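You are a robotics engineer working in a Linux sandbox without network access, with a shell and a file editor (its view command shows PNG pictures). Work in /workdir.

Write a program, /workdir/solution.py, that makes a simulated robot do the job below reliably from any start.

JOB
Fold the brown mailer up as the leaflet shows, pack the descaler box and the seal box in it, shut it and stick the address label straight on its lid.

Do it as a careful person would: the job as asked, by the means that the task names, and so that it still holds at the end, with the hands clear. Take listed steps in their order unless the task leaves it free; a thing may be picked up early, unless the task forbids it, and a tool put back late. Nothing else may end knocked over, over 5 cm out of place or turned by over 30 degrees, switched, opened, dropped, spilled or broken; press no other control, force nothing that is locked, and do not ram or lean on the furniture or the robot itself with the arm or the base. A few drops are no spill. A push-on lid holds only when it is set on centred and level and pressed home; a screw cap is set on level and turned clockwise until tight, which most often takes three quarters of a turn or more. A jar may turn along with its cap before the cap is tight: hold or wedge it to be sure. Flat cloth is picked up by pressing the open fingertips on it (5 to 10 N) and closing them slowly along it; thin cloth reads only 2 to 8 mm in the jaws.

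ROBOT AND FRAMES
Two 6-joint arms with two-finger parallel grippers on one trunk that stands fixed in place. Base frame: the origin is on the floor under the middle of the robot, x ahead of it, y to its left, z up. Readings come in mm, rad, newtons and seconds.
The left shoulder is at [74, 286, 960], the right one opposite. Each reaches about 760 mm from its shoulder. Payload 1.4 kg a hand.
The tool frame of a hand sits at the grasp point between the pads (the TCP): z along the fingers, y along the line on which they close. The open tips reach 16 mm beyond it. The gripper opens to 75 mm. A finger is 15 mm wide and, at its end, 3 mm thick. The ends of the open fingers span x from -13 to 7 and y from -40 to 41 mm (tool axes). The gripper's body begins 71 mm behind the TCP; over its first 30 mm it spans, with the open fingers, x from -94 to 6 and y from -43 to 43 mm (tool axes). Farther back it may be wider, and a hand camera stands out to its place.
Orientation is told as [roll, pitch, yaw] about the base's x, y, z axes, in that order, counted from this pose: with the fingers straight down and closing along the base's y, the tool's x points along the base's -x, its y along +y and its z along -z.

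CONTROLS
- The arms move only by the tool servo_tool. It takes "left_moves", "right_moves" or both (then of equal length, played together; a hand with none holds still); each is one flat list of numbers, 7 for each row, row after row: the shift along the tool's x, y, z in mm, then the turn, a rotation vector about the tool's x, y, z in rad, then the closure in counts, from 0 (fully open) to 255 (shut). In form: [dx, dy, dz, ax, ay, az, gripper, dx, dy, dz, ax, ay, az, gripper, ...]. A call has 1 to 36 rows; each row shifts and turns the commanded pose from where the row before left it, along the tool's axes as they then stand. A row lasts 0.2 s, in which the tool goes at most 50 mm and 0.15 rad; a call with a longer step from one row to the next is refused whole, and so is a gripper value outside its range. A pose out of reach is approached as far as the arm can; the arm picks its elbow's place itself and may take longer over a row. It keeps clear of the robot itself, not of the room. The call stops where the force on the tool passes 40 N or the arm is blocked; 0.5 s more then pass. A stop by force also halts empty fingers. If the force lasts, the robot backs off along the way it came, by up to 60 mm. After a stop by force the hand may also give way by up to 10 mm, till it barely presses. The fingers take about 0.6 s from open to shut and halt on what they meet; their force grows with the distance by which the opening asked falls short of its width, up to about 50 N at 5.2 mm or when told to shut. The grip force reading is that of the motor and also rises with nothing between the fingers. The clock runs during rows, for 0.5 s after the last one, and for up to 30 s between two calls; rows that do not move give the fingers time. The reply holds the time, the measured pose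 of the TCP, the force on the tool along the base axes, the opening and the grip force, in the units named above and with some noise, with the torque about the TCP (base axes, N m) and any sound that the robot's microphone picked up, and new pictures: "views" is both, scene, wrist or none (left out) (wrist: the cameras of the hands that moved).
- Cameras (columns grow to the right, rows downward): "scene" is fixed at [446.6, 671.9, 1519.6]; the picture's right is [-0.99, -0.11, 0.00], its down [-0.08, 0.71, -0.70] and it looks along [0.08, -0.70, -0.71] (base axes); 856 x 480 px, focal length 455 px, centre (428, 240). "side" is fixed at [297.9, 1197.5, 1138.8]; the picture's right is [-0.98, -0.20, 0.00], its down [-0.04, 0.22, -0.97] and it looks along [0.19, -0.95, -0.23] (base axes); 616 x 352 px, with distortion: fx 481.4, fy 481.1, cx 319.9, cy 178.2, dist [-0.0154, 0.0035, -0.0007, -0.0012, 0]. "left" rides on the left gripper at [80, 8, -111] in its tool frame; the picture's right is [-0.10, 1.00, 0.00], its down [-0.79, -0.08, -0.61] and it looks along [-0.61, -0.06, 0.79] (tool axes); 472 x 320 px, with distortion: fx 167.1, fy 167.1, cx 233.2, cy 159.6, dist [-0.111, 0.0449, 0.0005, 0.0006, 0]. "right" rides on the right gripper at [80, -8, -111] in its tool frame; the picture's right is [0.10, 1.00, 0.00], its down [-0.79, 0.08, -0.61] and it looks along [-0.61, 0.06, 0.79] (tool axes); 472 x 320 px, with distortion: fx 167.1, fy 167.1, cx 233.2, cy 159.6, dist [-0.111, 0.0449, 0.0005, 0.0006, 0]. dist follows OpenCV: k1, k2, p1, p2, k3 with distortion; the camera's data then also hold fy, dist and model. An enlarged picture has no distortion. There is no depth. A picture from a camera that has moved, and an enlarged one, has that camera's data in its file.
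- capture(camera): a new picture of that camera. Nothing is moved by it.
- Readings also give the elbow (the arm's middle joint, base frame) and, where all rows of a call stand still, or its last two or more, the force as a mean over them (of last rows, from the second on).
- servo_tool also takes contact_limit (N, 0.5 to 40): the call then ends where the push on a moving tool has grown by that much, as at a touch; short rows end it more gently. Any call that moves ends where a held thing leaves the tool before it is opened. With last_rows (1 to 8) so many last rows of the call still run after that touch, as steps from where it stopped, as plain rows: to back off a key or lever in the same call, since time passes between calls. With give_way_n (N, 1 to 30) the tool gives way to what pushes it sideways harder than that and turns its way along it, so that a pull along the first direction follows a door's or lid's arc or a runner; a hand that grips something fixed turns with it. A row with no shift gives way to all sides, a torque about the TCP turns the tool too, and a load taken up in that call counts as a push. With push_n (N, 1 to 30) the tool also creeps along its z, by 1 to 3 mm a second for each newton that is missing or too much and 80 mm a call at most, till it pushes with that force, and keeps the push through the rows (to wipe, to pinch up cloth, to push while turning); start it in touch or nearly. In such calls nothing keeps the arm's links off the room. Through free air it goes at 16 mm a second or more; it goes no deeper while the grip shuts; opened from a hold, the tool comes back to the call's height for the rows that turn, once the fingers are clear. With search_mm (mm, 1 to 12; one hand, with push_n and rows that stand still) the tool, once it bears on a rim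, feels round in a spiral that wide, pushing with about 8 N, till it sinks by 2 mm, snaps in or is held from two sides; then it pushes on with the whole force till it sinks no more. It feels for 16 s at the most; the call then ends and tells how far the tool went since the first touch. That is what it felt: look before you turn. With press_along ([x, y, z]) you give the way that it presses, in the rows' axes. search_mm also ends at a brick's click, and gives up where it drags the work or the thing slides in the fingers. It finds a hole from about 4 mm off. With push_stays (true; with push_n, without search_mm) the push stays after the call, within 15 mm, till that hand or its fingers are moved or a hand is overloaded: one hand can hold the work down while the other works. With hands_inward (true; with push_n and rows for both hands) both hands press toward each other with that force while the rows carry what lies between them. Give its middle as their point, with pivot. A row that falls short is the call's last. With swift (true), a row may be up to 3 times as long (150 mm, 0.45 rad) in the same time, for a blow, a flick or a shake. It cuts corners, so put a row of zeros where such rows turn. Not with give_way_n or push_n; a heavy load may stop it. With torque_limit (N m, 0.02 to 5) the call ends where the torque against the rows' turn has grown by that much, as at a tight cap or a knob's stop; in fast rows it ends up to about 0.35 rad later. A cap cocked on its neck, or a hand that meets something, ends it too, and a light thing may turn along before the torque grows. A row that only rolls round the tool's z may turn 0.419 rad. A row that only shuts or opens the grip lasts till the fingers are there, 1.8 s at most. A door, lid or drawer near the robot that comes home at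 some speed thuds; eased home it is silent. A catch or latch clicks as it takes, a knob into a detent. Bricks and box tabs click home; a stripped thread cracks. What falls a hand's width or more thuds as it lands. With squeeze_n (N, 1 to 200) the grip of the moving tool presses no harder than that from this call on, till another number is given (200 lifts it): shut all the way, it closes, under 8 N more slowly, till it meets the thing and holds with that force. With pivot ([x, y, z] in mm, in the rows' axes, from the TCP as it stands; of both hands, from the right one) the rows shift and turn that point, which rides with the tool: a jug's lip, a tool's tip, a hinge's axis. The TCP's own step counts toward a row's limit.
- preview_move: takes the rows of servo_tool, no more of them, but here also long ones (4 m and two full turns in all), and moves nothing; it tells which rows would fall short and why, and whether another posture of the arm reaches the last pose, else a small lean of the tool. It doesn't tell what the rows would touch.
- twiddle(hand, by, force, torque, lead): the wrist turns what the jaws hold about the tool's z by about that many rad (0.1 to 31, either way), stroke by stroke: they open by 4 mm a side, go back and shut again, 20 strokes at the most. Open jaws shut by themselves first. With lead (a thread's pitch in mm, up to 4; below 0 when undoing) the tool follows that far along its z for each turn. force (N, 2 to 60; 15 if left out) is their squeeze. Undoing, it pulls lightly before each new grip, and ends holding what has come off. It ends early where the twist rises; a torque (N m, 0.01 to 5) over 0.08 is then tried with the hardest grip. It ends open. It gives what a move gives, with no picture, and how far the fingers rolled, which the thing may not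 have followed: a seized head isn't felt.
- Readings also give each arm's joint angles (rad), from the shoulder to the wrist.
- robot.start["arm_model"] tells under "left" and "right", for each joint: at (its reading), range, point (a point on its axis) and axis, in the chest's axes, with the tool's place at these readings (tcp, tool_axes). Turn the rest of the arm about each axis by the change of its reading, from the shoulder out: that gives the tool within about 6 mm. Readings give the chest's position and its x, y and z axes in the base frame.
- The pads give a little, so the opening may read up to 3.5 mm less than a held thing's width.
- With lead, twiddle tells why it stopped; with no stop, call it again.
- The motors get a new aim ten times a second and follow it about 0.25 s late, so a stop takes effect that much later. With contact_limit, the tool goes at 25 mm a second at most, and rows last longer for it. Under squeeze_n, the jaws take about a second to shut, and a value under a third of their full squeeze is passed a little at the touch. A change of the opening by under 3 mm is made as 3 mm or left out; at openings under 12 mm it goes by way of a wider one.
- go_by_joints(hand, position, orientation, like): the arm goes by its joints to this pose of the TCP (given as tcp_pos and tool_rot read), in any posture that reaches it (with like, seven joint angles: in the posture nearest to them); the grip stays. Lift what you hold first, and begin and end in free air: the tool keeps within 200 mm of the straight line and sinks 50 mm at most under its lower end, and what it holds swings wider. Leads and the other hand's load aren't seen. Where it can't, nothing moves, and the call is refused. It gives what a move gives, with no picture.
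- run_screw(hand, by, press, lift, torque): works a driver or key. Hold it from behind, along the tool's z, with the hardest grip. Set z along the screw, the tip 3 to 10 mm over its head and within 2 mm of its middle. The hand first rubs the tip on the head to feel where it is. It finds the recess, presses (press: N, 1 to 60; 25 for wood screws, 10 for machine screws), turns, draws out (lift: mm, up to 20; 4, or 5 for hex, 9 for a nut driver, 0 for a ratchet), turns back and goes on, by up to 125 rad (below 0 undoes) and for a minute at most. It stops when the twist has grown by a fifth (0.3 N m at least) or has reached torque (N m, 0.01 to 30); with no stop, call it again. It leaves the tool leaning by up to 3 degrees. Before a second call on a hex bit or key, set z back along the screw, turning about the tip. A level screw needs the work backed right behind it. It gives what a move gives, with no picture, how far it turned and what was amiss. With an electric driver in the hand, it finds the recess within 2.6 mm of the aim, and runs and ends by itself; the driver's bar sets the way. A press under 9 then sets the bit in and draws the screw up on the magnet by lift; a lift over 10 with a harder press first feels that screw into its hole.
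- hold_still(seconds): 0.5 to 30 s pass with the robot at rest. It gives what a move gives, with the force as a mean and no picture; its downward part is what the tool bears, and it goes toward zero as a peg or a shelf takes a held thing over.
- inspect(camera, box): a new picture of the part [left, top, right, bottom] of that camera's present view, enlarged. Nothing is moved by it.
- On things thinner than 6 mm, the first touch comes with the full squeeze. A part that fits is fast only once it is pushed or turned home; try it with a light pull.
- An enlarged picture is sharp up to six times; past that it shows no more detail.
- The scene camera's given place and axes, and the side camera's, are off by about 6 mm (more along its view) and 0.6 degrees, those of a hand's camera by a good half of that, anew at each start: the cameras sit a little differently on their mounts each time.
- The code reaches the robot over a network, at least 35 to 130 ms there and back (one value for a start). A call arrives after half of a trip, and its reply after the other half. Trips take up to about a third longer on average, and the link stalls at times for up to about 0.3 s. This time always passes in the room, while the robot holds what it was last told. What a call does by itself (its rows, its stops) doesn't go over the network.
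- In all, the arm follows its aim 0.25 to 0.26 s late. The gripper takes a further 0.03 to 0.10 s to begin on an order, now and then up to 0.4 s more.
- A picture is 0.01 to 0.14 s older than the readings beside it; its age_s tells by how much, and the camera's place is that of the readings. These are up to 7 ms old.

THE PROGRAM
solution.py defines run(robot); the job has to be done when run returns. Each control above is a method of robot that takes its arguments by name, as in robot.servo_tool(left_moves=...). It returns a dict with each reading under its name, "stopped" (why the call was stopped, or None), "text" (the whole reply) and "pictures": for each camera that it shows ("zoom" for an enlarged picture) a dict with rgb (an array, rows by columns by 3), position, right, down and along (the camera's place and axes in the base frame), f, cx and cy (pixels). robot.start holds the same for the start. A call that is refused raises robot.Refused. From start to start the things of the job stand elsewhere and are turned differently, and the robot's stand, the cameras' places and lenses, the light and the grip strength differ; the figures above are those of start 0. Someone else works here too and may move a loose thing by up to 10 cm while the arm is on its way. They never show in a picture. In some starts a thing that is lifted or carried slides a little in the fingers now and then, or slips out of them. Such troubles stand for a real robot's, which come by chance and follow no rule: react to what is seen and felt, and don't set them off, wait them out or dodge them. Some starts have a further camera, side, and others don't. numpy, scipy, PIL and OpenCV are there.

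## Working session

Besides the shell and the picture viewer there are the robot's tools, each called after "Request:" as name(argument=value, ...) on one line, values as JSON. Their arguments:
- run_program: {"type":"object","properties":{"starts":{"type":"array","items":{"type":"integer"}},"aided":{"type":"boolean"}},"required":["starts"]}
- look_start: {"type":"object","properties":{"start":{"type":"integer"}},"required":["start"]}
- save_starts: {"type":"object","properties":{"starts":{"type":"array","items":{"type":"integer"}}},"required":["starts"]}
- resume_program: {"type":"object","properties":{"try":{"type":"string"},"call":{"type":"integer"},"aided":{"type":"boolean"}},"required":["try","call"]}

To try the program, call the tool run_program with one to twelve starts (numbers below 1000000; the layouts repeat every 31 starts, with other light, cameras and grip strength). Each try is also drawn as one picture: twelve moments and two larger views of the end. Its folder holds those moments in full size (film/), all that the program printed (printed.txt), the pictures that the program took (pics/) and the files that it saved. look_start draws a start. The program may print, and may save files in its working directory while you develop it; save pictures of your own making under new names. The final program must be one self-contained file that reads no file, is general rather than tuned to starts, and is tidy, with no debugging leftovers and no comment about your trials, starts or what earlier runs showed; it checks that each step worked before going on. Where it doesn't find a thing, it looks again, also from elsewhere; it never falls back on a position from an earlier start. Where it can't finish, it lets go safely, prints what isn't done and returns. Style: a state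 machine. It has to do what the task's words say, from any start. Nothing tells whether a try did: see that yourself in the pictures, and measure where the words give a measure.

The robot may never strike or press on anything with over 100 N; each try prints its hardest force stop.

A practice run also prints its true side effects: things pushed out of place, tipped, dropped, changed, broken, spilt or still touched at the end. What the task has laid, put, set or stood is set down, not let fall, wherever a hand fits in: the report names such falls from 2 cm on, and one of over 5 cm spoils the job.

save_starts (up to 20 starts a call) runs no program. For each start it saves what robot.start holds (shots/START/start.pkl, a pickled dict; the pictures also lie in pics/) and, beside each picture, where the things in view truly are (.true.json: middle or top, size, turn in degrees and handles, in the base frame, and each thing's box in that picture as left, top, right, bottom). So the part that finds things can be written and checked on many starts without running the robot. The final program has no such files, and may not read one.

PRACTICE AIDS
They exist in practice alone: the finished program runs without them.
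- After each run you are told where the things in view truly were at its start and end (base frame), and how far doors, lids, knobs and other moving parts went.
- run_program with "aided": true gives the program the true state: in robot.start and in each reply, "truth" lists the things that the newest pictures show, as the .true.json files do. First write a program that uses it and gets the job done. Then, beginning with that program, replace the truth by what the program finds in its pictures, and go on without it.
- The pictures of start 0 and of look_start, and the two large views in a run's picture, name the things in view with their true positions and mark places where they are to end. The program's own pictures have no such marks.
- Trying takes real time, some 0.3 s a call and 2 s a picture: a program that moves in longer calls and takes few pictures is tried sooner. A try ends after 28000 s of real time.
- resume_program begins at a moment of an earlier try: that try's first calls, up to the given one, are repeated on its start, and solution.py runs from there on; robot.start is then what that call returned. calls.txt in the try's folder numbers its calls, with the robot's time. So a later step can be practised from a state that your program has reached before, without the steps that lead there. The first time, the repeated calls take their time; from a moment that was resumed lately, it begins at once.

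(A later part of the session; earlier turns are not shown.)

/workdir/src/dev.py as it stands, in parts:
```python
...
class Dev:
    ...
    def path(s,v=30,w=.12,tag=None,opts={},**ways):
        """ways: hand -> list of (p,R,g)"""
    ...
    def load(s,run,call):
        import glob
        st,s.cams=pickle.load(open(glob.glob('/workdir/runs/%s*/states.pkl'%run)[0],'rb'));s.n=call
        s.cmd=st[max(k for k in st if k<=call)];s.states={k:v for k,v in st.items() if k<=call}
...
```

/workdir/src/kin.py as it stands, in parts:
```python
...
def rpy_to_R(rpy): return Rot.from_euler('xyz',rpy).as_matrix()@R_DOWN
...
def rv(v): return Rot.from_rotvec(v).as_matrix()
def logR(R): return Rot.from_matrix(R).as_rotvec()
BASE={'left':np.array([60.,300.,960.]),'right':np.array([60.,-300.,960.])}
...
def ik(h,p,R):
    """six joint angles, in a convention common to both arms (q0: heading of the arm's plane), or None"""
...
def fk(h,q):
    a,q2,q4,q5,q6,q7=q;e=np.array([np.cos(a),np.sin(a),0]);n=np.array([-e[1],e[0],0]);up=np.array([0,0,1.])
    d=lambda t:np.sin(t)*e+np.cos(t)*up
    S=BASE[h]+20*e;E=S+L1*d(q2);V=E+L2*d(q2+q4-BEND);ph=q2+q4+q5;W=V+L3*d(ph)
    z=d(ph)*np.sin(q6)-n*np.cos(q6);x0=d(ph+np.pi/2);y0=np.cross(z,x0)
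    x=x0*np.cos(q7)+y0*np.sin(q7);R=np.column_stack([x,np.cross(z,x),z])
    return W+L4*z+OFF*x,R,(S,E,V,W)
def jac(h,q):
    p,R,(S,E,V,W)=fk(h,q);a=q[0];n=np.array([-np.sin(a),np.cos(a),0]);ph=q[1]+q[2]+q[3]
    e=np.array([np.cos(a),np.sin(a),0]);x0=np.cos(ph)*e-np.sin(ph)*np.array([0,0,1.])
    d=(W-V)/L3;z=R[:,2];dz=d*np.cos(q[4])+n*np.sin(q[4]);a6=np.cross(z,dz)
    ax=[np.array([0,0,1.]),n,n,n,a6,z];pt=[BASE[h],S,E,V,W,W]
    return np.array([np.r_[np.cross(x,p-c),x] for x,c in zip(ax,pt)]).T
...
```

View /workdir/pics/m.png

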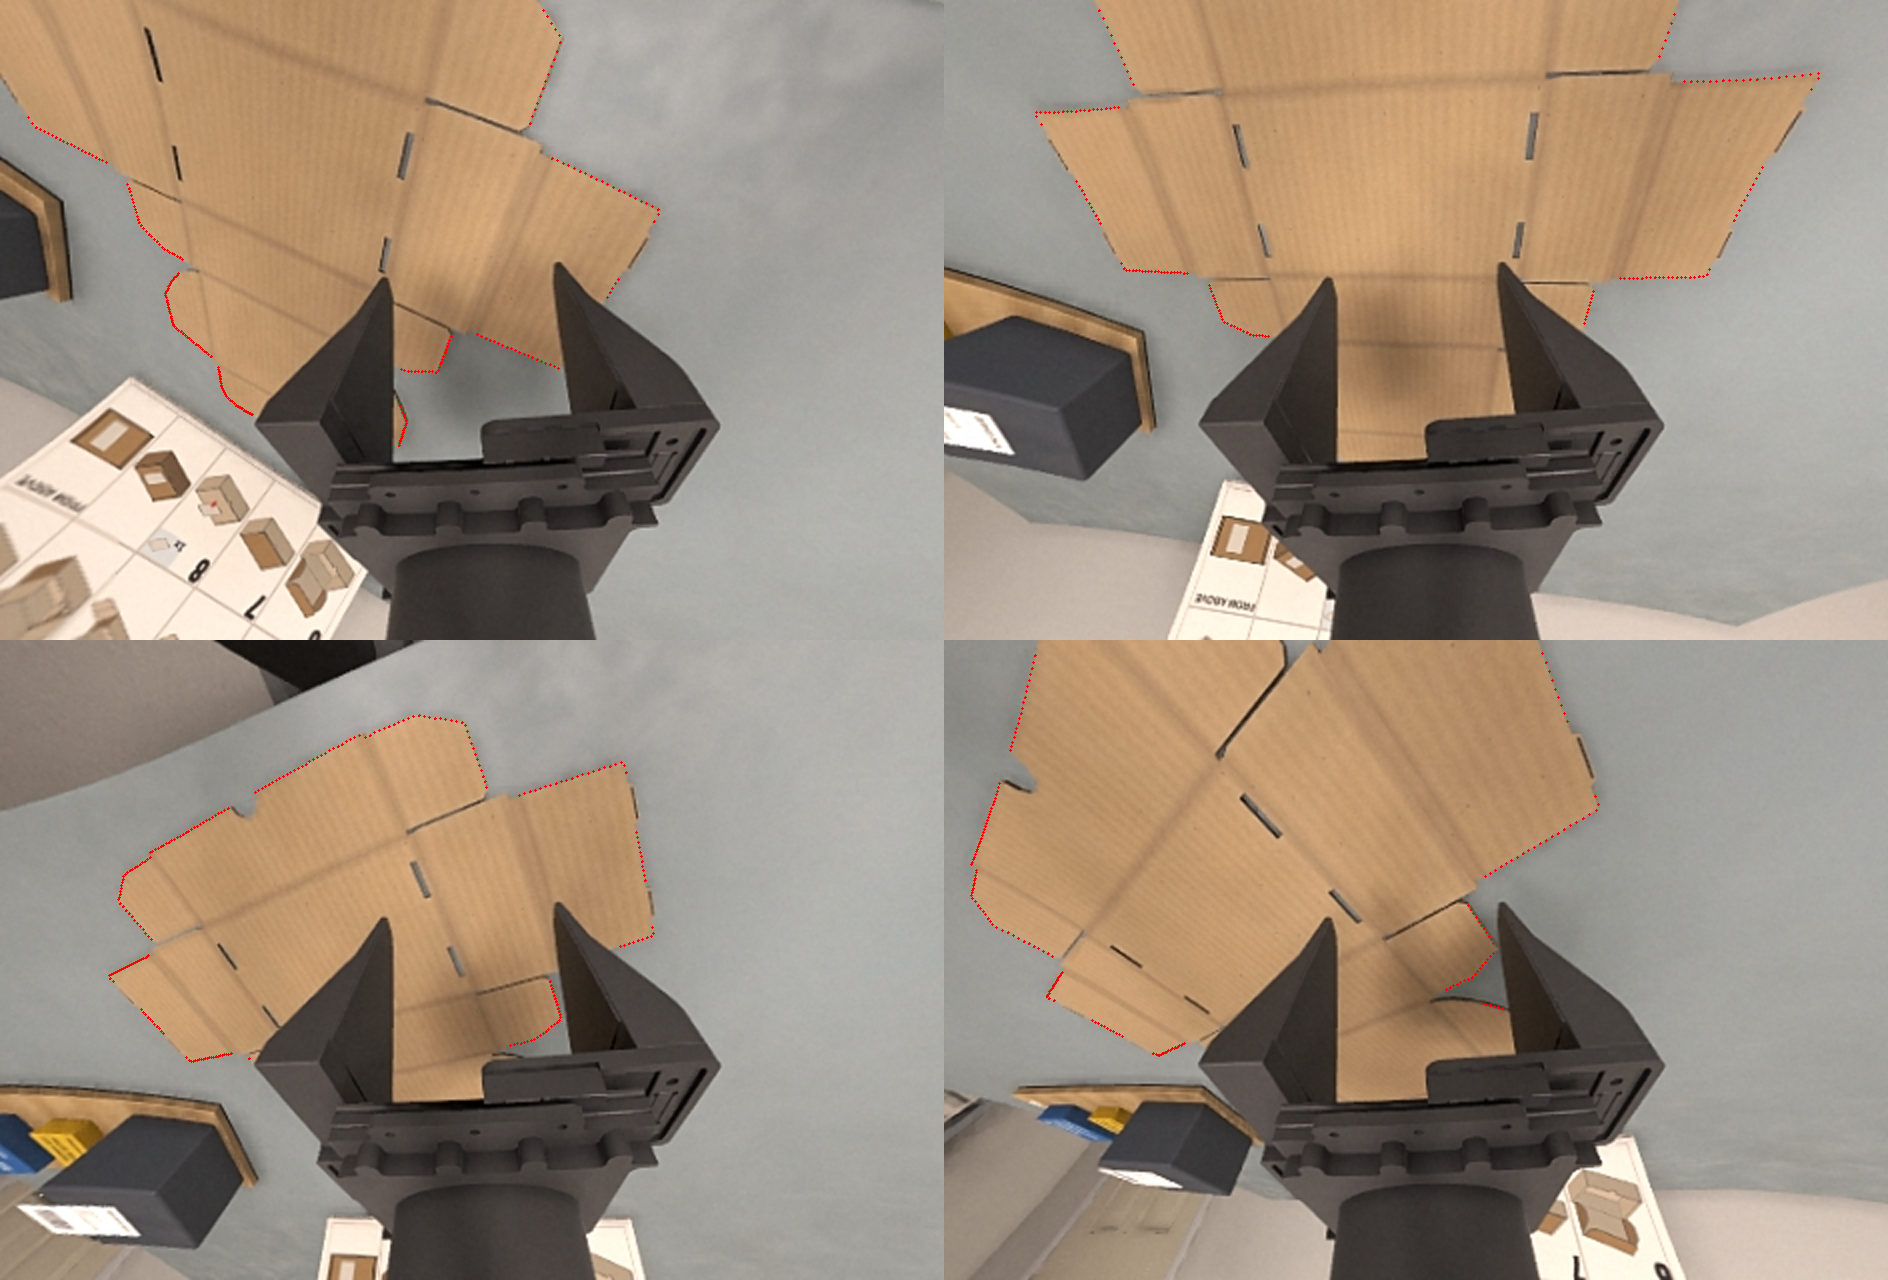

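```bash
cd /workdir && for s in 31 24 13; do python3 an_cal.py $s | cut -c1-150 | awk 'NR>1 && NR%4==0'; done; python3 - <<'EOF'
import pickle
s=pickle.load(open('/workdir/shots/0/start.pkl','rb'))
import pprint; pprint.pprint(s['arm_model'],width=200)
EOF
```

```text
left [  -6.   46.   74.   64.   79. -101.] dp [-0.9  1.9  5.4] dr [ 1.5 -1.8  0.7] tool [-1.   1.4 -5.6] [ 2.1 -1.2 -0.5] 198 0.10 [0.3 0.2 0.1]
left [ -1.  65.  41.  77.  62. -23.] dp [-1.4  4.7  3. ] dr [ 1.3 -1.3  1.2] tool [ 0.4  3.3 -4.8] [-0.5 -2.1 -0.5] 188 0.13 [0.1 0.3 0.2]
left [-36.  23. 110.  52. 100. -24.] dp [-0.5 -2.8  5. ] dr [-0.  -2.2  0.9] tool [-0.  -1.8 -5.5] [-0.4 -1.9 -1.3] 206 0.10 [0.1 0.3 0.3]
left [-25.  48.  76.  45.  98.  22.] dp [-4.3 -1.3  6.4] dr [-0.1 -2.1  1.2] tool [ 1.2 -2.6 -7.2] [-1.6 -1.3 -1.3] 153 0.11 [0.2 0.3 0.1]
left [-26.  10. 122.  40.  85.  81.] dp [-3.1  3.1  5.5] dr [-0.4 -1.7  1.3] tool [ 1.4 -3.1 -6.1] [-1.9  0.3 -1.1] 224 0.11 [0.2 0.2 0.4]
right [ 53.  60.  56.  49.  92. -58.] dp [  1.9  -9.8 -11.3] dr [-3.7  0.3  2. ] tool [11.5  3.7  8.9] [-2.   3.  -2.3] 163 0.11 [0.5 0.3 0.4]
right [43. 64. 47. 54. 87. 43.] dp [ 0.5 -7.2 -9.9] dr [-3.4  1.3  2.4] tool [ 1.4 -8.4  8.9] [ 2.8  1.6 -2.9] 180 0.16 [0.1 0.3 0.1]
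right [53. 52. 66. 31. 82. 78.] dp [  5.   -6.4 -15.2] dr [-3.9  0.5  1.9] tool [ -4.  -10.8  12.9] [ 3.1 -0.1 -3.1] 220 0.09 [0.2 0.6 0.2]
right [ 42.  49.  74.  42. 126.  42.] dp [  2.7  -4.4 -11.3] dr [-2.5  0.3  1.7] tool [ -4.  -10.4   5.6] [ 2.7  1.3 -0.5] 196 0.15 [0.1 0.3 0.2]
right [ 37.  47.  83.  23. 102.  92.] dp [  3.3  -4.4 -13.6] dr [-3.   0.7  1.9] tool [-8.1 -5.8 10.7] [ 2.8 -1.1 -2.1] 207 0.11 [0.1 0.2 0.1]
left [-18.  15. 126.  11.  66. -50.] dp [-3.9  2.  -6.3] dr [3.  1.2 1.9] tool [2.7 6.5 3. ] [-3.3 -1.3 -1.3] 219 0.08 [0.1 0.3 0.1]
left [-34.  31.  99.  62.  83. -17.] dp [1.5 9.2 1.7] dr [ 3.9 -1.3  0.3] tool [ 1.7  9.1 -1.9] [-3.9 -0.1 -1.3] 240 0.10 [0.1 0.3 0.1]
left [-41.  13. 118.  52.  91.  -5.] dp [ 2.7 12.2  0.8] dr [ 3.4 -1.5  0.7] tool [ 5.  11.5 -0.4] [-3.5  0.8 -0.9] 218 0.10 [0.2 0.3 0.3]
left [-18.  35. 108.  62.  87.  47.] dp [6.  9.6 5.5] dr [ 3.4 -0.3 -0.3] tool [ 7.6  7.5 -6.7] [-1.7  2.7 -1.1] 161 0.11 [0.2 0.1 0.2]
left [-15.  23. 119.  50.  70.  93.] dp [ 5.5  9.6 -0.3] dr [3.5 0.4 0.2] tool [10.1  2.3 -3.9] [ 1.1  3.1 -1.2] 169 0.08 [0.1 0.1 0.1]
right [ 67.  58.  59.  44.  64. -19.] dp [ 3.4 -0.2  1.9] dr [-1.8 -0.8  2.2] tool [-0.4 -3.9  0.1] [ 0.6  0.4 -2.9] 196 0.09 [0.2 0.4 0.1]
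right [54. 55. 49. 64. 81. 49.] dp [ 1.5 -4.4  2.2] dr [-1.2 -0.7  2.5] tool [-1.7 -4.3 -2.1] [ 0.6 -0.5 -2.8] 250 0.08 [0.1 0.3 0.1]
right [ 53.  44.  85.  18. 103.  75.] dp [ 1.4 -9.3 -3.1] dr [-1.4 -1.9  2.1] tool [-4.2 -8.6 -2.5] [ 0.9 -0.7 -2.9] 178 0.10 [0.2 0.5 0.3]
right [61. 36. 97. 21. 92. 98.] dp [-0.  -8.8 -3.4] dr [-1.9 -1.4  2.2] tool [-5.3 -7.7 -0.6] [ 1.  -1.  -2.9] 215 0.11 [0.1 0.3 0.1]
right [ 51.  33. 101.  30.  95. 104.] dp [-1.8 -7.7 -0.3] dr [-1.3 -0.9  2.5] tool [-4.8 -5.9 -1.9] [ 0.5 -0.9 -2.8] 222 0.10 [0.2 0.3 0.2]
left [ -25.   39.   91.   65.  108. -100.] dp [-1.3 -4.7 -3.2] dr [-0.2 -3.2 -1. ] tool [ 5.7 -0.6  1.3] [ 3.2 -0.9 -0.3] 207 0.12 [0.2 0.3 0.1]
left [-37.  25. 107.  51. 102. -52.] dp [-1.5 -5.1 -2.1] dr [-0.7 -3.2 -0.7] tool [ 2.9 -4.8  0.9] [ 1.6 -3.   0. ] 334 0.13 [0.1 0.2 0.1]
left [  4.  26. 119.  51.  60.  37.] dp [-0.4  2.  -5.7] dr [ 1.2 -4.4 -0.8] tool [1.6 4.4 3.8] [-3.  -2.3  2.7] 298 0.11 [0.1 0.1 0.1]
left [-15.  20. 115.  43.  80.  57.] dp [-0.5 -0.9  0.2] dr [-0.  -4.  -0.3] tool [-0.7 -0.8 -0. ] [-3.7 -1.3  1. ] 226 0.12 [0.1 0.1 0.1]
left [-33.  14. 129.  10.  95.  66.] dp [-5.4 -5.2  5.3] dr [-1.2 -3.8 -0.1] tool [-6.6 -1.9 -6.1] [-3.9 -0.8  0.2] 185 0.09 [0.5 0.3 0.2]
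right [ 63.  51.  71.  51.  72. -50.] dp [-0.5 -0.6  0.8] dr [ 0.3 -1.6 -2. ] tool [ 0.5  0.4 -0.9] [1.3 0.9 2.1] 247 0.10 [0.1 0.1 0.2]
right [66. 58. 58. 44. 79. -6.] dp [-0.2 -1.7 -0.5] dr [ 0.1 -0.9 -2.3] tool [ 1.8 -0.3 -0. ] [1.6 0.  2. ] 261 0.11 [0.2 0.3 0.2]
right [ 49.  40.  80.  47. 109.  32.] dp [-0.  -3.9 -2.2] dr [-1.  -0.6 -1.8] tool [ 1.4 -4.2  0.6] [ 1.2 -0.9  1.6] 279 0.12 [0.1 0.2 0.1]
right [47. 55. 57. 72. 98. 84.] dp [-2.5 -1.4 -0.7] dr [-0.9 -1.9 -1.6] tool [ 1.1 -2.6  1. ] [-0.6 -2.   1.6] 222 0.10 [0.2 0.3 0.2]
right [ 40.  43.  84.  30.  89. 109.] dp [-6.4 -2.7 -0.1] dr [ 0.  -1.1 -1.7] tool [-0.1 -6.5 -2.6] [-1.3 -1.   1.3] 193 0.09 [0.3 0.2 0.1]
{'left': {'at': [0.80146, 0.35954, 0.0, 1.4392, 1.33989, 1.57481, 0.79866],
          'axis': [[0.0, 0.0, -1.0], [0.7184, 0.6956, 0.0], [0.0, 0.0, 0.0], [0.7184, 0.6956, 0.0], [0.7184, 0.6956, 0.0], [0.6956, -0.7184, 0.003], [-0.005, -0.0007, 1.0]],
          'point': [[60.0, 300.0, -40.9], [73.9, 285.6, 0.0], [73.9, 285.6, 0.0], [138.5, 218.9, 247.1], [314.0, 37.7, 250.2], [341.6, 9.2, 176.3], [314.3, 37.6, 140.9]],
          'range': [[-2.58309, 3.01942], [-1.53589, 2.05949], [0.0, 0.0], [0.03491, 3.05433], [-1.53589, 1.53589], [0.03491, 3.10669], [-2.05949, 2.05949]],
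          'slides': [False, False, False, False, False, False, False],
          'tcp': [271.0, 37.8, 9.7],
          'tool_axes': [[-1.0, 0.0029, -0.005], [0.0029, 1.0, 0.0007], [0.005, 0.0007, -1.0]]},
 'right': {'at': [-0.76934, 0.06807, 0.0, 1.69908, 1.36171, 1.58109, -0.76882],
           'axis': [[0.0, 0.0, 1.0], [0.6956, 0.7184, 0.0], [0.0, 0.0, 0.0], [0.6956, 0.7184, 0.0], [0.6956, 0.7184, 0.0], [-0.7183, 0.6956, -0.0128], [0.002, -0.0163, -0.9999]],
           'point': [[60.0, -300.0, -40.9], [74.4, -313.9, 0.0], [74.4, -313.9, 0.0], [87.3, -326.4, 263.4], [268.3, -501.7, 274.5], [297.4, -529.8, 201.0], [269.0, -502.9, 165.2]],
           'range': [[-2.58309, 3.01942], [-1.53589, 2.05949], [0.0, 0.0], [0.03491, 3.05433], [-1.53589, 1.53589], [0.03491, 3.10669], [-2.05949, 2.05949]],
           'slides': [False, False, False, False, False, False, False],
           'tcp': [225.3, -505.0, 34.1],
           'tool_axes': [[-1.0, 0.0005, -0.002], [0.0006, 0.9999, -0.0163], [0.002, -0.0163, -0.9999]]}}
```

```bash
cd /workdir && cat > an_cal2.py <<'EOF'
import sys,pickle,json; sys.path.insert(0,'src')
from vis import *
np.set_printoptions(precision=2,suppress=True,linewidth=200)
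def grav(h,q):
    p,R,(S,E,V,W)=fk(h,q);J=jac(h,q);a=q[0];n=np.array([-np.sin(a),np.cos(a),0])
    com=p+R@[-30,0,-120];g=np.array([0,0,-9.81e-3])
    t=J.T@np.r_[g*.9,np.cross(com-p,g*.9)]
    for m,c,js in((1.4,(S+E)/2,[1]),(1.0,(E+V)/2,[1,2]),(.45,(V+W)/2,[1,2,3]),(.4,W,[1,2,3])):
        for j in js: t[j]+=np.cross(c-[0,S,E,V][j],m*g)@n
    return t
def run(st,h,use):
    D=[d for d in pickle.load(open(f'/tmp/cal{st}.pkl','rb')) if d[0]==h]
    Q=[ik(h,d[1],d[2]) for d in D];G=[grav(h,q) for q in Q];QC=[ik(h,*d[5][:2]) for d in D]
    groups={'off':np.ones(6)*.04,'cam':np.array([4,4,4,.01,.01,.01]),'sag':np.array([1e-6,.005,.005,.02,.02,1e-6]),'gain':np.ones(6)*.02,'base':np.array([4,4,4,.01,.01,1e-6]),'lash':np.ones(6)*.005,'tool':np.array([4,4,4,.03,.03,.03])}
    pr=np.concatenate([groups[u] for u in use]);Q0=np.mean(Q,0)
    def err(x):
        v={u:x[6*i:6*i+6] for i,u in enumerate(use)};z=np.zeros(6);o=[]
        for d,q,g,qc in zip(D,Q,G,QC):
            p,R,_=fk(h,q+v.get('off',z)+v.get('sag',z)*g+v.get('gain',z)*(q-Q0)+v.get('lash',z)*np.sign(qc-q))
            b=v.get('base',z);B=rv(b[3:]);p=BASE[h]+B@(p-BASE[h])+b[:3];R=B@R
            c=v.get('cam',z);cp=p+R@(d[2].T@(d[8]-d[1])+c[:3]);cR=R@rv(c[3:])@d[2].T@d[9]
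            w=logR(cR@d[7].T);tp=cp+cR@d[7].T@(d[1]+d[3][:3]-d[6])
            o.append(np.r_[tp-d[1]-d[3][:3],w])
        return np.array(o)
    sc=np.array([.5,.5,.5,.002,.002,.002])
    s=least_squares(lambda x:np.r_[(err(x)/sc).ravel(),x/pr],np.zeros(len(pr)),x_scale=pr,loss='soft_l1',f_scale=2);e=err(s.x)
    print(st,h,use,'rms',np.sqrt((e**2).mean(0))*[1,1,1,57.3,57.3,57.3])
    for i,u in enumerate(use): print('    ',u,s.x[6*i:6*i+6]*([1,1,1,57.3,57.3,57.3] if u in('cam','base') else 57.3 if u!='gain' else 100))
    return e
if __name__=='__main__':
  for st in sys.argv[1].split(','):
    for h in('left','right'):
        for use in sys.argv[2:]: run(st,h,use.split(','))
EOF
python3 an_cal2.py 0 off,cam off,cam,sag off,cam,sag,lash off,cam,sag,gain,base,lash
```

```text
0 left ['off', 'cam'] rms [1.63 1.33 0.93 0.19 0.23 0.14]
     off [-0.59 -1.    2.43 -3.04  1.13 -1.65]
     cam [-0.79 -1.74 -7.48  0.08 -0.37  0.09]
0 left ['off', 'cam', 'sag'] rms [1.34 1.36 0.82 0.19 0.27 0.14]
     off [-0.6  -1.55  1.89 -2.93  1.15 -1.65]
     cam [-0.89 -1.77 -6.75  0.1  -0.37  0.09]
     sag [ 0.    0.04  0.11 -0.03 -0.19  0.  ]
0 left ['off', 'cam', 'sag', 'lash'] rms [1.36 1.25 0.79 0.19 0.28 0.12]
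     off [-0.62 -1.48  2.15 -2.96  1.14 -1.69]
     cam [-0.87 -1.6  -6.99  0.09 -0.36  0.08]
     sag [ 0.    0.03  0.05 -0.   -0.06  0.  ]
     lash [-0.06 -0.01 -0.1  -0.07  0.06 -0.03]
0 left ['off', 'cam', 'sag', 'gain', 'base', 'lash'] rms [0.56 0.62 0.5  0.1  0.15 0.09]
     off [-0.18 -0.04 -0.42 -1.35  0.9  -1.27]
     cam [-0.87 -2.26 -5.5  -0.02 -0.3   0.05]
     sag [-0.    0.04  0.06  0.03  0.86 -0.  ]
     gain [-0.37 -0.3  -0.06 -0.88  0.35  0.  ]
     base [-7.34 -0.9  -2.8  -0.02 -0.67 -0.  ]
     lash [-0.06 -0.03 -0.03 -0.04  0.01 -0.06]
0 right ['off', 'cam'] rms [1.32 2.07 1.09 0.24 0.2  0.19]
     off [-0.62  2.15 -2.98  3.86 -1.12 -2.44]
     cam [ 0.64 -0.72  3.33 -0.16 -0.15 -0.17]
0 right ['off', 'cam', 'sag'] rms [1.13 1.87 1.18 0.19 0.21 0.18]
     off [-0.65  2.44 -1.48  3.44 -1.13 -2.48]
     cam [ 0.97 -0.48  3.66 -0.23  0.03 -0.17]
     sag [-0.   -0.03 -0.25  0.82  1.26 -0.  ]
0 right ['off', 'cam', 'sag', 'lash'] rms [1.04 1.92 1.16 0.18 0.2  0.18]
     off [-0.64  2.96 -2.05  3.36 -1.14 -2.48]
     cam [ 1.26 -0.46  1.66 -0.24  0.04 -0.17]
     sag [ 0.   -0.04 -0.19  0.73  1.41 -0.  ]
     lash [-0.1   0.01  0.03  0.06  0.01 -0.08]
0 right ['off', 'cam', 'sag', 'gain', 'base', 'lash'] rms [0.65 0.62 0.54 0.1  0.09 0.16]
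     off [ 0.07 -0.41 -1.22  3.26 -0.78 -1.72]
     cam [ 0.63 -0.41  0.85 -0.31 -0.18 -0.09]
     sag [ 0.    0.11  0.1  -0.28  0.82 -0.  ]
     gain [-1.4  -0.69  0.28 -0.81  0.09 -0.01]
     base [ 8.94  0.76 -4.5  -0.11 -0.74  0.  ]
     lash [-0.07 -0.04 -0.03 -0.   -0.05 -0.08]
```

```bash
cd /workdir && python3 an_cal2.py 0,31,24,13 off,cam,base off,cam,base,lash; python3 - <<'EOF'
import pickle
for n in (0,31,24,13,5,7):
    s=pickle.load(open(f'/workdir/shots/{n}/start.pkl','rb'));print(s['chest position'],s['chest axes'])
for s in pickle.load(open('/workdir/runs/019_start0/shots.pkl','rb'))[::5]: print(s[2]['chest position'],s[2]['chest axes'])
EOF
```

```text
0 left ['off', 'cam', 'base'] rms [0.64 0.82 0.53 0.09 0.2  0.13]
     off [-0.15  0.37  0.37 -1.75  1.   -1.21]
     cam [-1.07 -2.3  -5.72  0.06 -0.4   0.06]
     base [-6.6  -1.43 -1.49 -0.03 -0.63 -0.  ]
0 left ['off', 'cam', 'base', 'lash'] rms [0.67 0.66 0.51 0.09 0.2  0.1 ]
     off [-0.17  0.38  0.43 -1.88  0.98 -1.23]
     cam [-0.94 -2.21 -5.82  0.06 -0.39  0.04]
     base [-6.5  -1.41 -0.9  -0.   -0.58 -0.  ]
     lash [-0.05 -0.03 -0.04 -0.05  0.02 -0.04]
0 right ['off', 'cam', 'base'] rms [0.93 0.85 0.61 0.14 0.12 0.19]
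     off [ 0.05  0.81  0.15  2.42 -0.8  -1.74]
     cam [ 1.04 -0.36  1.98 -0.28 -0.26 -0.09]
     base [ 9.81  1.49 -0.71 -0.24 -0.61  0.  ]
0 right ['off', 'cam', 'base', 'lash'] rms [0.92 0.63 0.59 0.13 0.12 0.17]
     off [ 0.11  1.12  0.11  2.43 -0.82 -1.69]
     cam [ 1.04 -0.44  0.75 -0.3  -0.3  -0.09]
     base [10.24  1.56 -1.84 -0.02 -0.8   0.  ]
     lash [-0.09 -0.03 -0.02 -0.02 -0.05 -0.08]
31 left ['off', 'cam', 'base'] rms [0.86 0.85 0.55 0.12 0.2  0.14]
     off [-0.17  0.32  0.31 -1.68  0.96 -1.2 ]
     cam [ 0.6   0.06 -6.06  0.07 -0.47 -0.03]
     base [-6.95  0.54 -1.22  0.04 -0.58 -0.  ]
31 left ['off', 'cam', 'base', 'lash'] rms [0.89 0.77 0.59 0.13 0.19 0.13]
     off [-0.18  0.41  0.37 -1.83  0.92 -1.21]
     cam [ 0.6   0.19 -6.19  0.06 -0.47 -0.04]
     base [-6.94  0.52 -0.53  0.07 -0.58 -0.  ]
     lash [-0.03 -0.04 -0.04 -0.02  0.    0.02]
31 right ['off', 'cam', 'base'] rms [0.89 0.73 0.67 0.13 0.11 0.2 ]
     off [ 0.12  0.27  0.2   2.49 -0.8  -2.  ]
     cam [-0.11  2.43  3.14 -0.05  0.24 -0.21]
     base [ 9.34  1.51 -1.41 -0.5  -0.28  0.  ]
31 right ['off', 'cam', 'base', 'lash'] rms [0.74 0.59 0.51 0.12 0.1  0.17]
     off [ 0.2   0.69 -0.2   2.58 -0.72 -1.95]
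     cam [ 0.02  2.32  3.14 -0.07  0.23 -0.22]
     base [ 8.9   0.76 -0.67 -0.47 -0.42  0.  ]
     lash [-0.11 -0.05 -0.04 -0.01 -0.04 -0.04]
24 left ['off', 'cam', 'base'] rms [0.69 0.89 0.56 0.25 0.31 0.16]
     off [-0.84  0.28  0.87  0.99  2.33 -1.56]
     cam [ 4.65  1.46 -3.79 -0.27 -0.22 -0.16]
     base [ 8.8  -0.97 -3.96  0.26 -1.12 -0.  ]
24 left ['off', 'cam', 'base', 'lash'] rms [0.66 0.65 0.49 0.22 0.29 0.14]
     off [-0.79  0.56  0.79  0.95  2.27 -1.5 ]
     cam [ 4.79  1.57 -3.63 -0.24 -0.26 -0.16]
     base [ 8.42 -1.15 -3.48  0.24 -1.29 -0.  ]
     lash [-0.13 -0.06 -0.05 -0.07 -0.15 -0.05]
24 right ['off', 'cam', 'base'] rms [0.94 0.64 0.61 0.17 0.2  0.23]
     off [-0.17  0.58  0.16 -0.09  0.56 -2.59]
     cam [-1.9  -2.25 -5.27  0.38 -0.43 -0.05]
     base [-0.29  0.81 -2.06 -0.3  -0.98 -0.  ]
24 right ['off', 'cam', 'base', 'lash'] rms [0.73 0.62 0.65 0.15 0.18 0.18]
     off [-0.2   1.07 -0.03 -0.27  0.57 -2.62]
     cam [-1.96 -2.39 -5.32  0.36 -0.44 -0.06]
     base [-1.2   0.47 -0.09 -0.21 -1.07 -0.  ]
     lash [-0.08 -0.04 -0.04 -0.01 -0.07 -0.08]
13 left ['off', 'cam', 'base'] rms [0.81 0.63 0.58 0.18 0.23 0.23]
     off [-0.27 -0.09  0.87 -3.85  0.53  0.41]
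     cam [-0.19 -0.78 -0.97 -0.44 -0.33  0.05]
     base [-12.81   0.25  -1.63   0.24  -0.56  -0.  ]
13 left ['off', 'cam', 'base', 'lash'] rms [0.75 0.58 0.56 0.17 0.22 0.24]
     off [-0.28  0.14  0.7  -3.73  0.52  0.41]
     cam [-0.05 -0.77 -0.62 -0.45 -0.37  0.05]
     base [-13.19   0.56  -1.5    0.2   -0.7   -0.  ]
     lash [-0.05 -0.   -0.   -0.05 -0.08 -0.05]
13 right ['off', 'cam', 'base'] rms [1.2  0.63 0.62 0.2  0.15 0.2 ]
     off [ 0.29  0.2   0.43 -0.9  -1.    1.9 ]
     cam [ 0.18 -3.02 -3.47 -0.13 -0.06  0.32]
     base [-3.24 -0.71 -1.08 -0.37 -0.63  0.  ]
13 right ['off', 'cam', 'base', 'lash'] rms [1.09 0.78 0.56 0.16 0.12 0.15]
     off [ 0.38  0.56  0.11 -0.9  -1.05  1.97]
     cam [ 0.17 -3.13 -2.86 -0.17 -0.07  0.31]
     base [-3.36 -1.85  0.56 -0.29 -0.63  0.  ]
     lash [-0.07 -0.02 -0.   -0.06 -0.09 -0.02]
[-0.0, 0.1, 960.0] [[1.0, 0.0004, 0.0], [-0.0004, 1.0, 0.0], [0.0, 0.0, 1.0]]
[0.0, 0.1, 960.1] [[1.0, 0.0004, 0.0], [-0.0004, 1.0, 0.0], [0.0, 0.0, 1.0]]
[0.2, 0.1, 960.1] [[1.0, 0.0, 0.0], [0.0, 1.0, 0.0], [0.0, 0.0, 1.0]]
[0.1, -0.0, 959.9] [[1.0, 0.0, 0.0], [0.0, 1.0, 0.0], [0.0, 0.0, 1.0]]
[0.1, 0.1, 960.0] [[1.0, 0.0, 0.0], [0.0, 1.0, 0.0], [0.0, 0.0, 1.0]]
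[-0.0, -0.1, 960.1] [[1.0, 0.0004, 0.0], [-0.0004, 1.0, 0.0], [0.0, 0.0, 1.0]]
[-0.0, 0.1, 960.0] [[1.0, 0.0, 0.0], [0.0, 1.0, 0.0], [0.0, 0.0, 1.0]]
[-0.0, 0.1, 960.0] [[1.0, 0.0, 0.0], [0.0, 1.0, 0.0], [0.0, 0.0, 1.0]]
[-0.0, 0.1, 960.0] [[1.0, 0.0, 0.0], [0.0, 1.0, 0.0], [0.0, 0.0, 1.0]]
[-0.0, 0.1, 960.0] [[1.0, 0.0, 0.0], [0.0, 1.0, 0.0], [0.0, 0.0, 1.0]]
[-0.0, 0.1, 960.0] [[1.0, 0.0, 0.0], [0.0, 1.0, 0.0], [0.0, 0.0, 1.0]]
[-0.0, 0.1, 960.0] [[1.0, 0.0, 0.0], [0.0, 1.0, 0.0], [0.0, 0.0, 1.0]]
[-0.0, 0.1, 960.0] [[1.0, 0.0, 0.0], [0.0, 1.0, 0.0], [0.0, 0.0, 1.0]]
[-0.0, 0.1, 960.0] [[1.0, 0.0, 0.0], [0.0, 1.0, 0.0], [0.0, 0.0, 1.0]]
[-0.0, 0.1, 960.0] [[1.0, 0.0, 0.0], [0.0, 1.0, 0.0], [0.0, 0.0, 1.0]]
```

```bash
cd /workdir && cat > an_cal3.py <<'EOF'
from an_cal2 import *
import matplotlib; matplotlib.use('Agg'); import matplotlib.pyplot as plt
fig,ax=plt.subplots(4,6,figsize=(20,12))
for si,st in enumerate(['0','24','13','31']):
  for h in('left','right'):
    D=[d for d in pickle.load(open(f'/tmp/cal{st}.pkl','rb')) if d[0]==h]
    Q=np.array([ik(h,d[1],d[2]) for d in D]);G=np.array([grav(h,q) for q in Q]);QC=np.array([ik(h,*d[5][:2]) for d in D])
    def dq(x):
        o=[]
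        for d,q in zip(D,Q):
            R=d[7]@(rv(x[3:6])@d[2].T@d[9]).T;p=d[6]-R@(d[2].T@(d[8]-d[1])+x[:3])
            B=rv([x[9],x[10],0]);o.append(ik(h,BASE[h]+B.T@(p-x[6:9]-BASE[h]),B.T@R)-q)
        return np.array(o)
    pr=np.array([3,3,3,.006,.006,.006,10,2,2,.005,.005])
    def res(x):
        e=dq(x);return np.r_[((e-e.mean(0))/[.0015,.002,.003,.003,.003,.003]).ravel(),x/pr]
    s=least_squares(res,np.zeros(11),x_scale=pr,loss='soft_l1',f_scale=2);e=dq(s.x);print(st,h,s.x*[1,1,1,57,57,57,1,1,1,57,57],np.degrees(e.mean(0)),np.degrees(e.std(0)))
    e=np.degrees(e-e.mean(0))
    for j in range(6):
        ax[0,j].plot(np.degrees(Q[:,j]),e[:,j],'o' if h=='left' else 'x',c='C%d'%si);ax[1,j].plot(G[:,j],e[:,j],'o' if h=='left' else 'x',c='C%d'%si);ax[2,j].plot(np.degrees(QC-Q)[:,j],e[:,j],'o' if h=='left' else 'x',c='C%d'%si)
        ax[3,j].plot(G[:,j],np.degrees(QC-Q)[:,j],'o' if h=='left' else 'x',c='C%d'%si)
plt.tight_layout();plt.savefig('pics/m.png',dpi=80)
EOF
python3 an_cal3.py
```

```text
Traceback (most recent call last):
  File "/workdir/an_cal3.py", line 2, in <module>
    import matplotlib; matplotlib.use('Agg'); import matplotlib.pyplot as plt
    ^^^^^^^^^^^^^^^^^
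ModuleNotFoundError: No module named 'matplotlib'
```

View /workdir/pics/m.png

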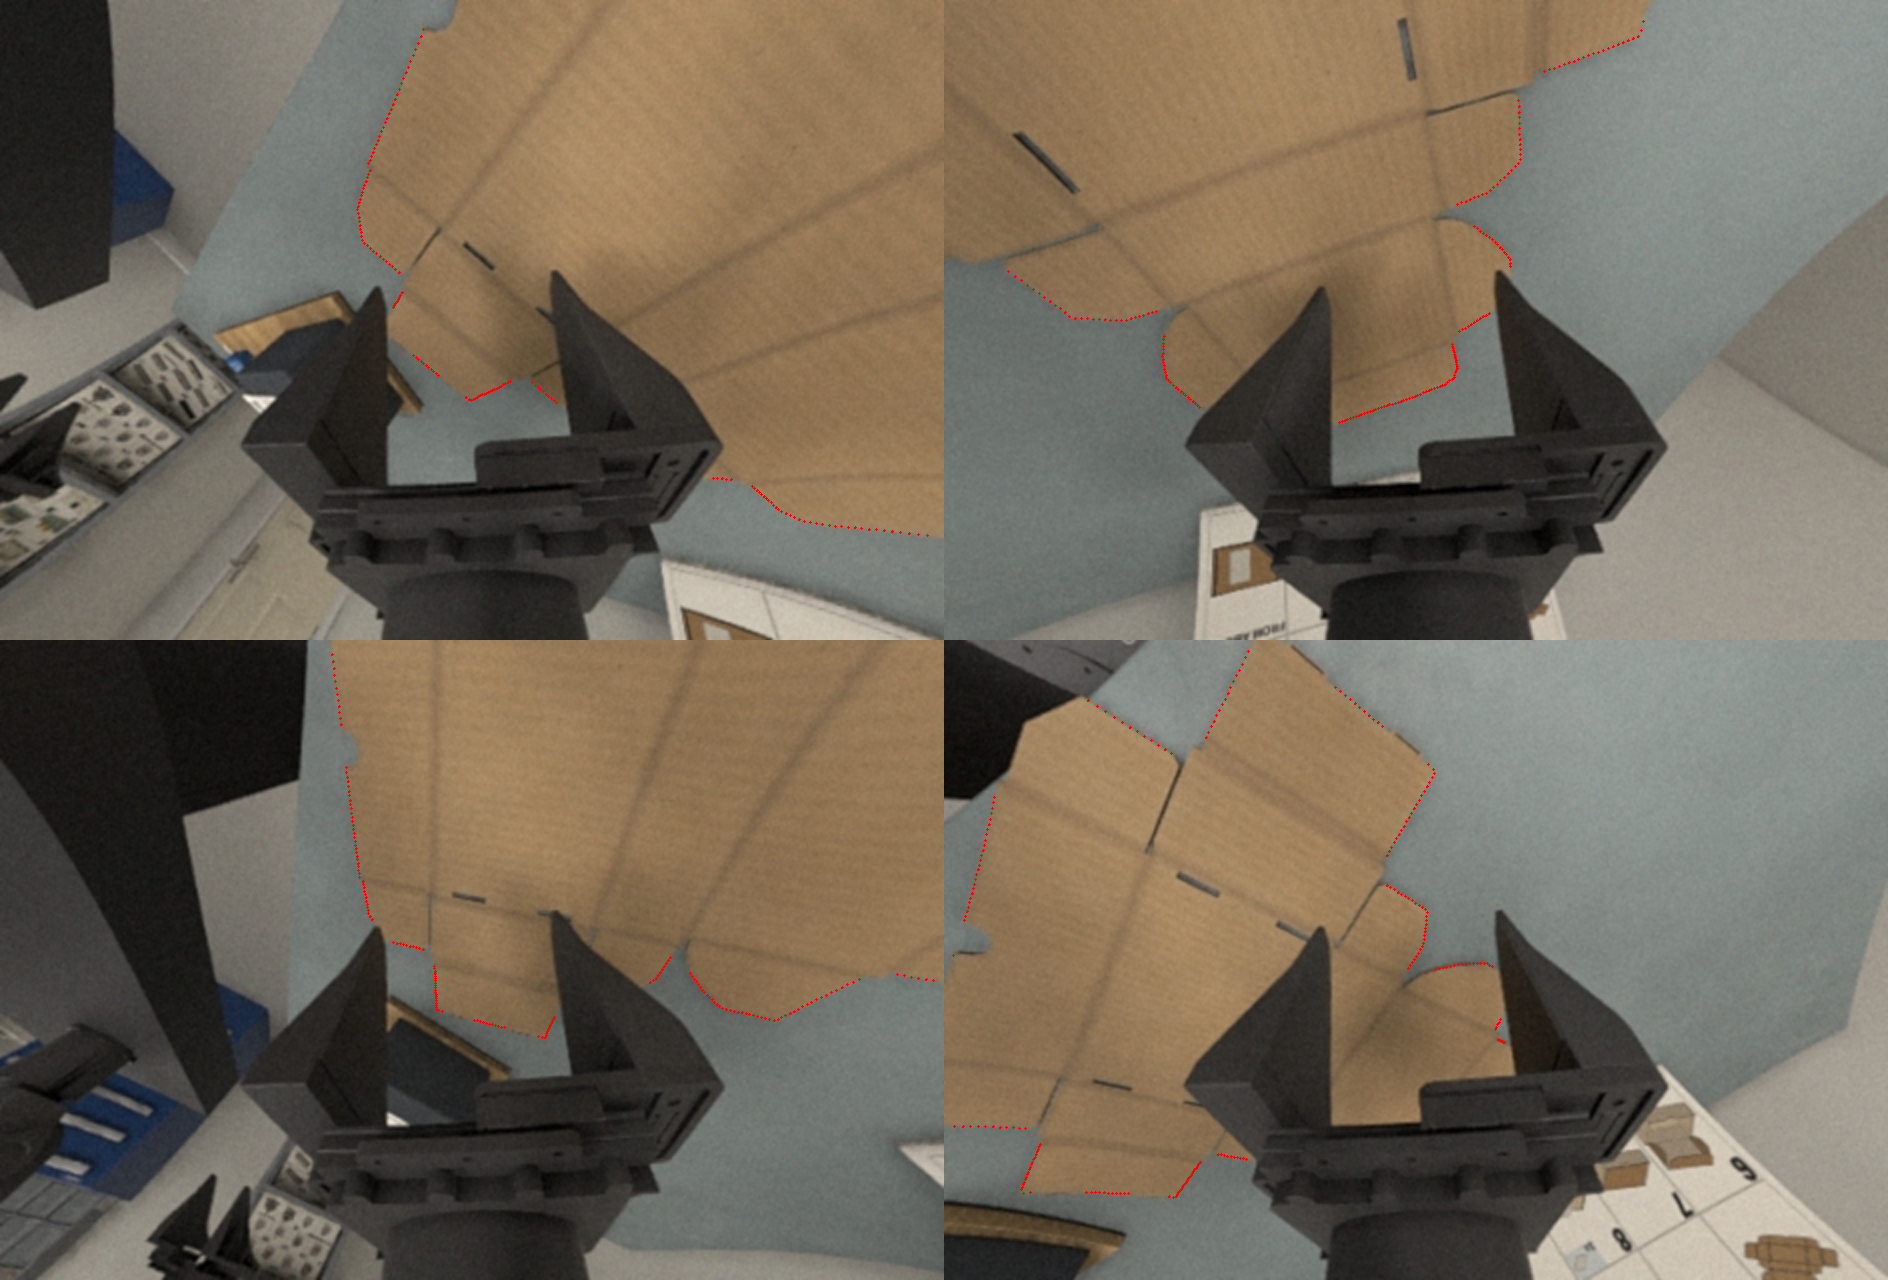

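```bash
cd /workdir && cat > plot.py <<'EOF'
import cv2,numpy as np
COL=[(200,60,0),(0,120,255),(0,160,0),(0,0,220),(180,0,180),(120,120,0),(0,0,0),(100,100,100)]
class Grid:
    def __init__(s,r,c,w=260,h=190): s.r,s.c,s.w,s.h=r,c,w,h;s.d={}
    def add(s,i,j,x,y,c=0,m='o'): s.d.setdefault((i,j),[]).append((np.array(x,float),np.array(y,float),c,m))
    def save(s,f='/workdir/pics/m.png'):
        im=np.full((s.r*s.h,s.c*s.w,3),255,np.uint8)
        for (i,j),L in s.d.items():
            X=np.concatenate([l[0] for l in L]);Y=np.concatenate([l[1] for l in L]);x0,x1,y0,y1=X.min(),X.max()+1e-9,Y.min(),Y.max()+1e-9
            f2=lambda x,y:(int(j*s.w+8+(x-x0)/(x1-x0)*(s.w-16)),int(i*s.h+s.h-16-(y-y0)/(y1-y0)*(s.h-28)))
            cv2.rectangle(im,(j*s.w,i*s.h),((j+1)*s.w-1,(i+1)*s.h-1),(150,)*3)
            if y0<0<y1: cv2.line(im,f2(x0,0),f2(x1,0),(200,)*3)
            for x,y,c,m in L:
                P=[f2(a,b) for a,b in zip(x,y)]
                if m=='-': cv2.polylines(im,[np.array(P)],False,COL[c%8],1,cv2.LINE_AA)
                else:
                    for p in P: cv2.circle(im,p,2,COL[c%8],-1 if m=='o' else 1)
            cv2.putText(im,'x %.3g..%.3g y %.3g..%.3g'%(x0,x1,y0,y1),(j*s.w+4,i*s.h+s.h-4),0,.38,(0,0,0))
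        cv2.imwrite(f,im)
EOF
sed -i "s/^import matplotlib.*/from plot import Grid/; s/^fig,ax=.*/g=Grid(4,6)/; s/^plt.tight.*/g.save()/; s/ax\[\([0-9]\),j\].plot(/g.add(\1,j,/g; s/'o' if h=='left' else 'x',c='C%d'%si/si,'o' if h=='left' else 'x'/g" an_cal3.py; python3 an_cal3.py
```

```text
0 left [-1.46 -2.45 -4.65 -0.04 -0.29  0.08 -8.13 -0.97 -0.8   0.06 -0.36] [-0.11  0.25 -0.09 -1.55  0.94 -1.21] [0.17 0.15 0.3  0.27 0.17 0.17]
0 right [ 0.57 -0.49  2.88 -0.18 -0.21  0.07  8.22  0.02 -0.89 -0.52 -0.2 ] [ 0.08  0.59 -0.67  2.88 -0.9  -1.91] [0.15 0.18 0.35 0.3  0.17 0.17]
24 left [ 4.82  2.15 -0.26 -0.32 -0.22 -0.06  5.9  -1.12 -0.68  0.07 -0.81] [-0.65  0.57  0.03  1.4   2.61 -1.5 ] [0.2  0.21 0.32 0.38 0.17 0.18]
24 right [-2.44 -2.11 -3.76  0.46 -0.38  0.05 -3.3   0.96 -0.4  -0.57 -0.82] [-0.46  0.53 -0.31  0.06  0.67 -2.93] [0.13 0.15 0.34 0.35 0.23 0.23]
13 left [  0.05  -0.98   1.88  -0.41  -0.34   0.02 -16.05   0.91  -1.13   0.13  -0.39] [-0.18  0.15 -0.33 -3.    0.69  0.52] [0.16 0.18 0.36 0.41 0.17 0.22]
13 right [-0.47 -3.33 -1.72  0.   -0.01  0.08 -5.   -1.57 -0.76 -0.77 -0.39] [ 0.2  -0.17 -0.16 -0.46 -0.88  2.06] [0.15 0.28 0.58 0.45 0.19 0.17]
31 left [ 0.24  0.02 -5.23 -0.04 -0.37  0.03 -8.05  0.59  0.02  0.08 -0.32] [-0.09  0.21  0.08 -1.66  0.95 -1.19] [0.19 0.18 0.32 0.28 0.19 0.17]
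31 right [-0.45  2.32  3.68  0.04  0.27 -0.06  7.52  0.21 -1.42 -0.57 -0.11] [ 0.09  0.5  -0.71  2.94 -0.84 -2.19] [0.14 0.19 0.37 0.31 0.17 0.15]
```

View /workdir/pics/m.png

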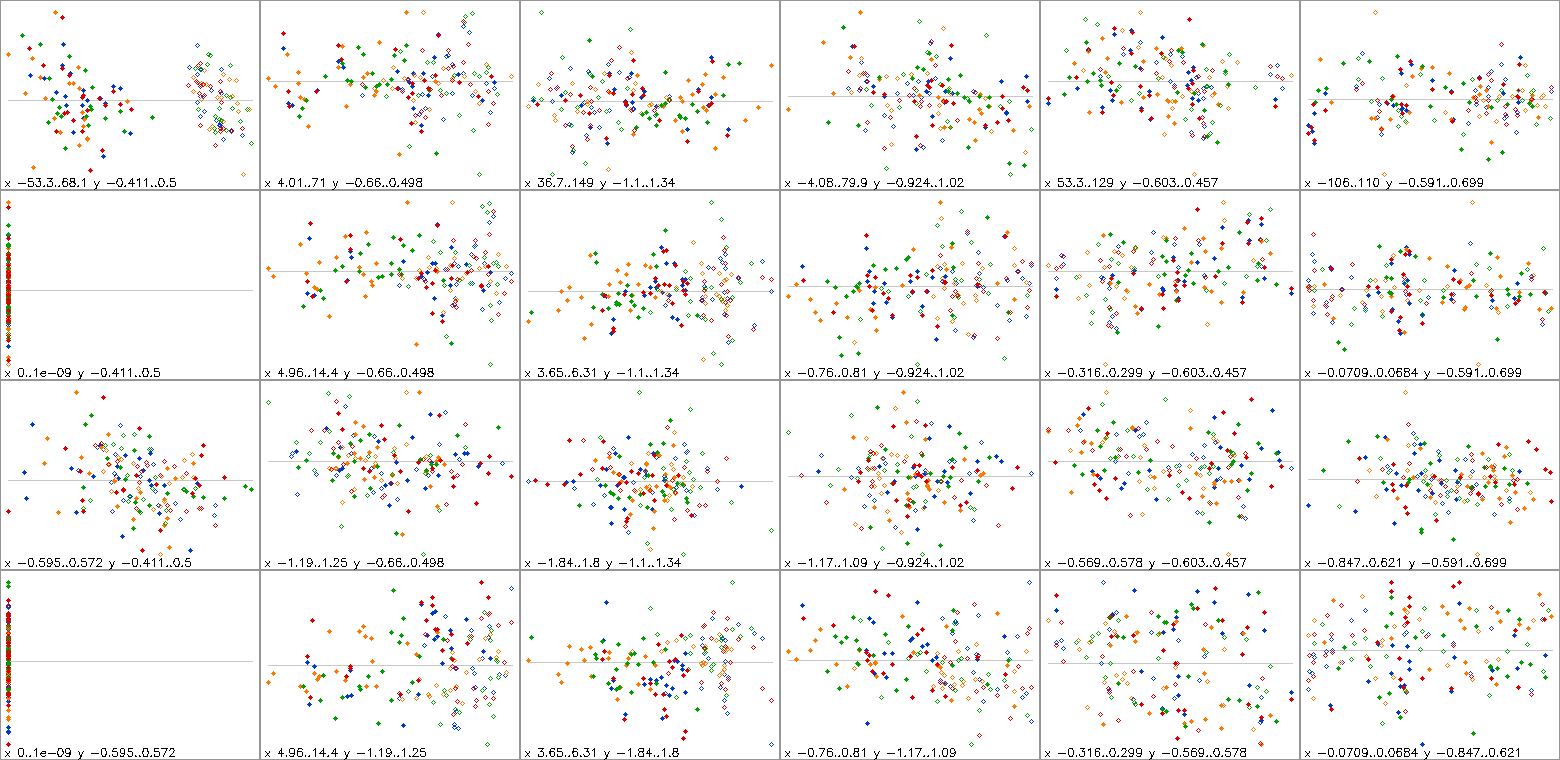

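```bash
cd /workdir && cat > /tmp/a.py <<'EOF'
import sys;sys.path.insert(0,'/workdir')
from an_cal2 import *
np.set_printoptions(precision=4,suppress=True,linewidth=200)
shots=pickle.load(open('runs/019_start0/shots.pkl','rb'))
for h in('left','right'):
    S=[s for s in shots if s[0]==h];C=[];P=[];DQ=[]
    for s in S:
        c=Cam(s[1]);r=s[2];p=np.array(r[h+'_tcp_pos']);R=rpy_to_R(r[h+'_tool_rot'])
        C.append(R.T@c.R);P.append(R.T@(c.pos-p));j=np.array(r[h+'_joint angles'])[[0,1,3,4,5,6]]
        q=j*([-1,1,1,1,1,-1] if h=='left' else [1,1,1,1,-1,1])+(0 if h=='left' else np.array([0,0,0,0,np.pi,0]));DQ.append(q-ik(h,p,R))
    m=Rot.from_matrix(C).mean();print(h,np.mean(P,0),np.std(P,0),np.degrees((m.inv()*Rot.from_matrix(C)).as_rotvec().std(0)));print(m.as_matrix().T)
    print('joint-ik',np.degrees(np.mean(DQ,0)),np.degrees(np.std(DQ,0)))
print(s[1]['position'],s[1]['right'],r[h+'_tcp_pos'],r[h+'_tool_rot'],r[h+'_joint angles'],r[h+'_finger_gap'],s[1]['dist'])
EOF
python3 /tmp/a.py
```

```text
left [  80.2894    8.4053 -111.5414] [0.7463 0.5118 0.3694] [0.0668 0.0767 0.0453]
[[-0.0973  0.9953  0.0001]
 [-0.787  -0.0769 -0.6121]
 [-0.6092 -0.0597  0.7908]]
joint-ik [-0.0131  0.1025 -0.0832  0.0019  0.0195 -0.0103] [0.0804 0.1219 0.2286 0.1209 0.0507 0.08  ]
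right [  80.8282   -7.6976 -110.5464] [0.7299 0.3907 0.3706] [0.0586 0.0549 0.0483]
[[ 0.0977  0.9952 -0.0001]
 [-0.7872  0.0772 -0.6119]
 [-0.6089  0.0599  0.791 ]]
joint-ik [-0.0368  0.1213 -0.1794  0.0437  0.0239 -0.0336] [0.0594 0.0919 0.1782 0.1139 0.0474 0.0679]
[364.5 148.  919.1] [0.8738 0.4622 0.151 ] [410.0, 103.0, 797.2] [0.136, 0.188, -1.156] [0.738, 0.951, 0.0, 1.222, 0.777, 1.438, 1.92] 0.0 [-0.111   0.0449  0.0005  0.0006  0.    ]
```

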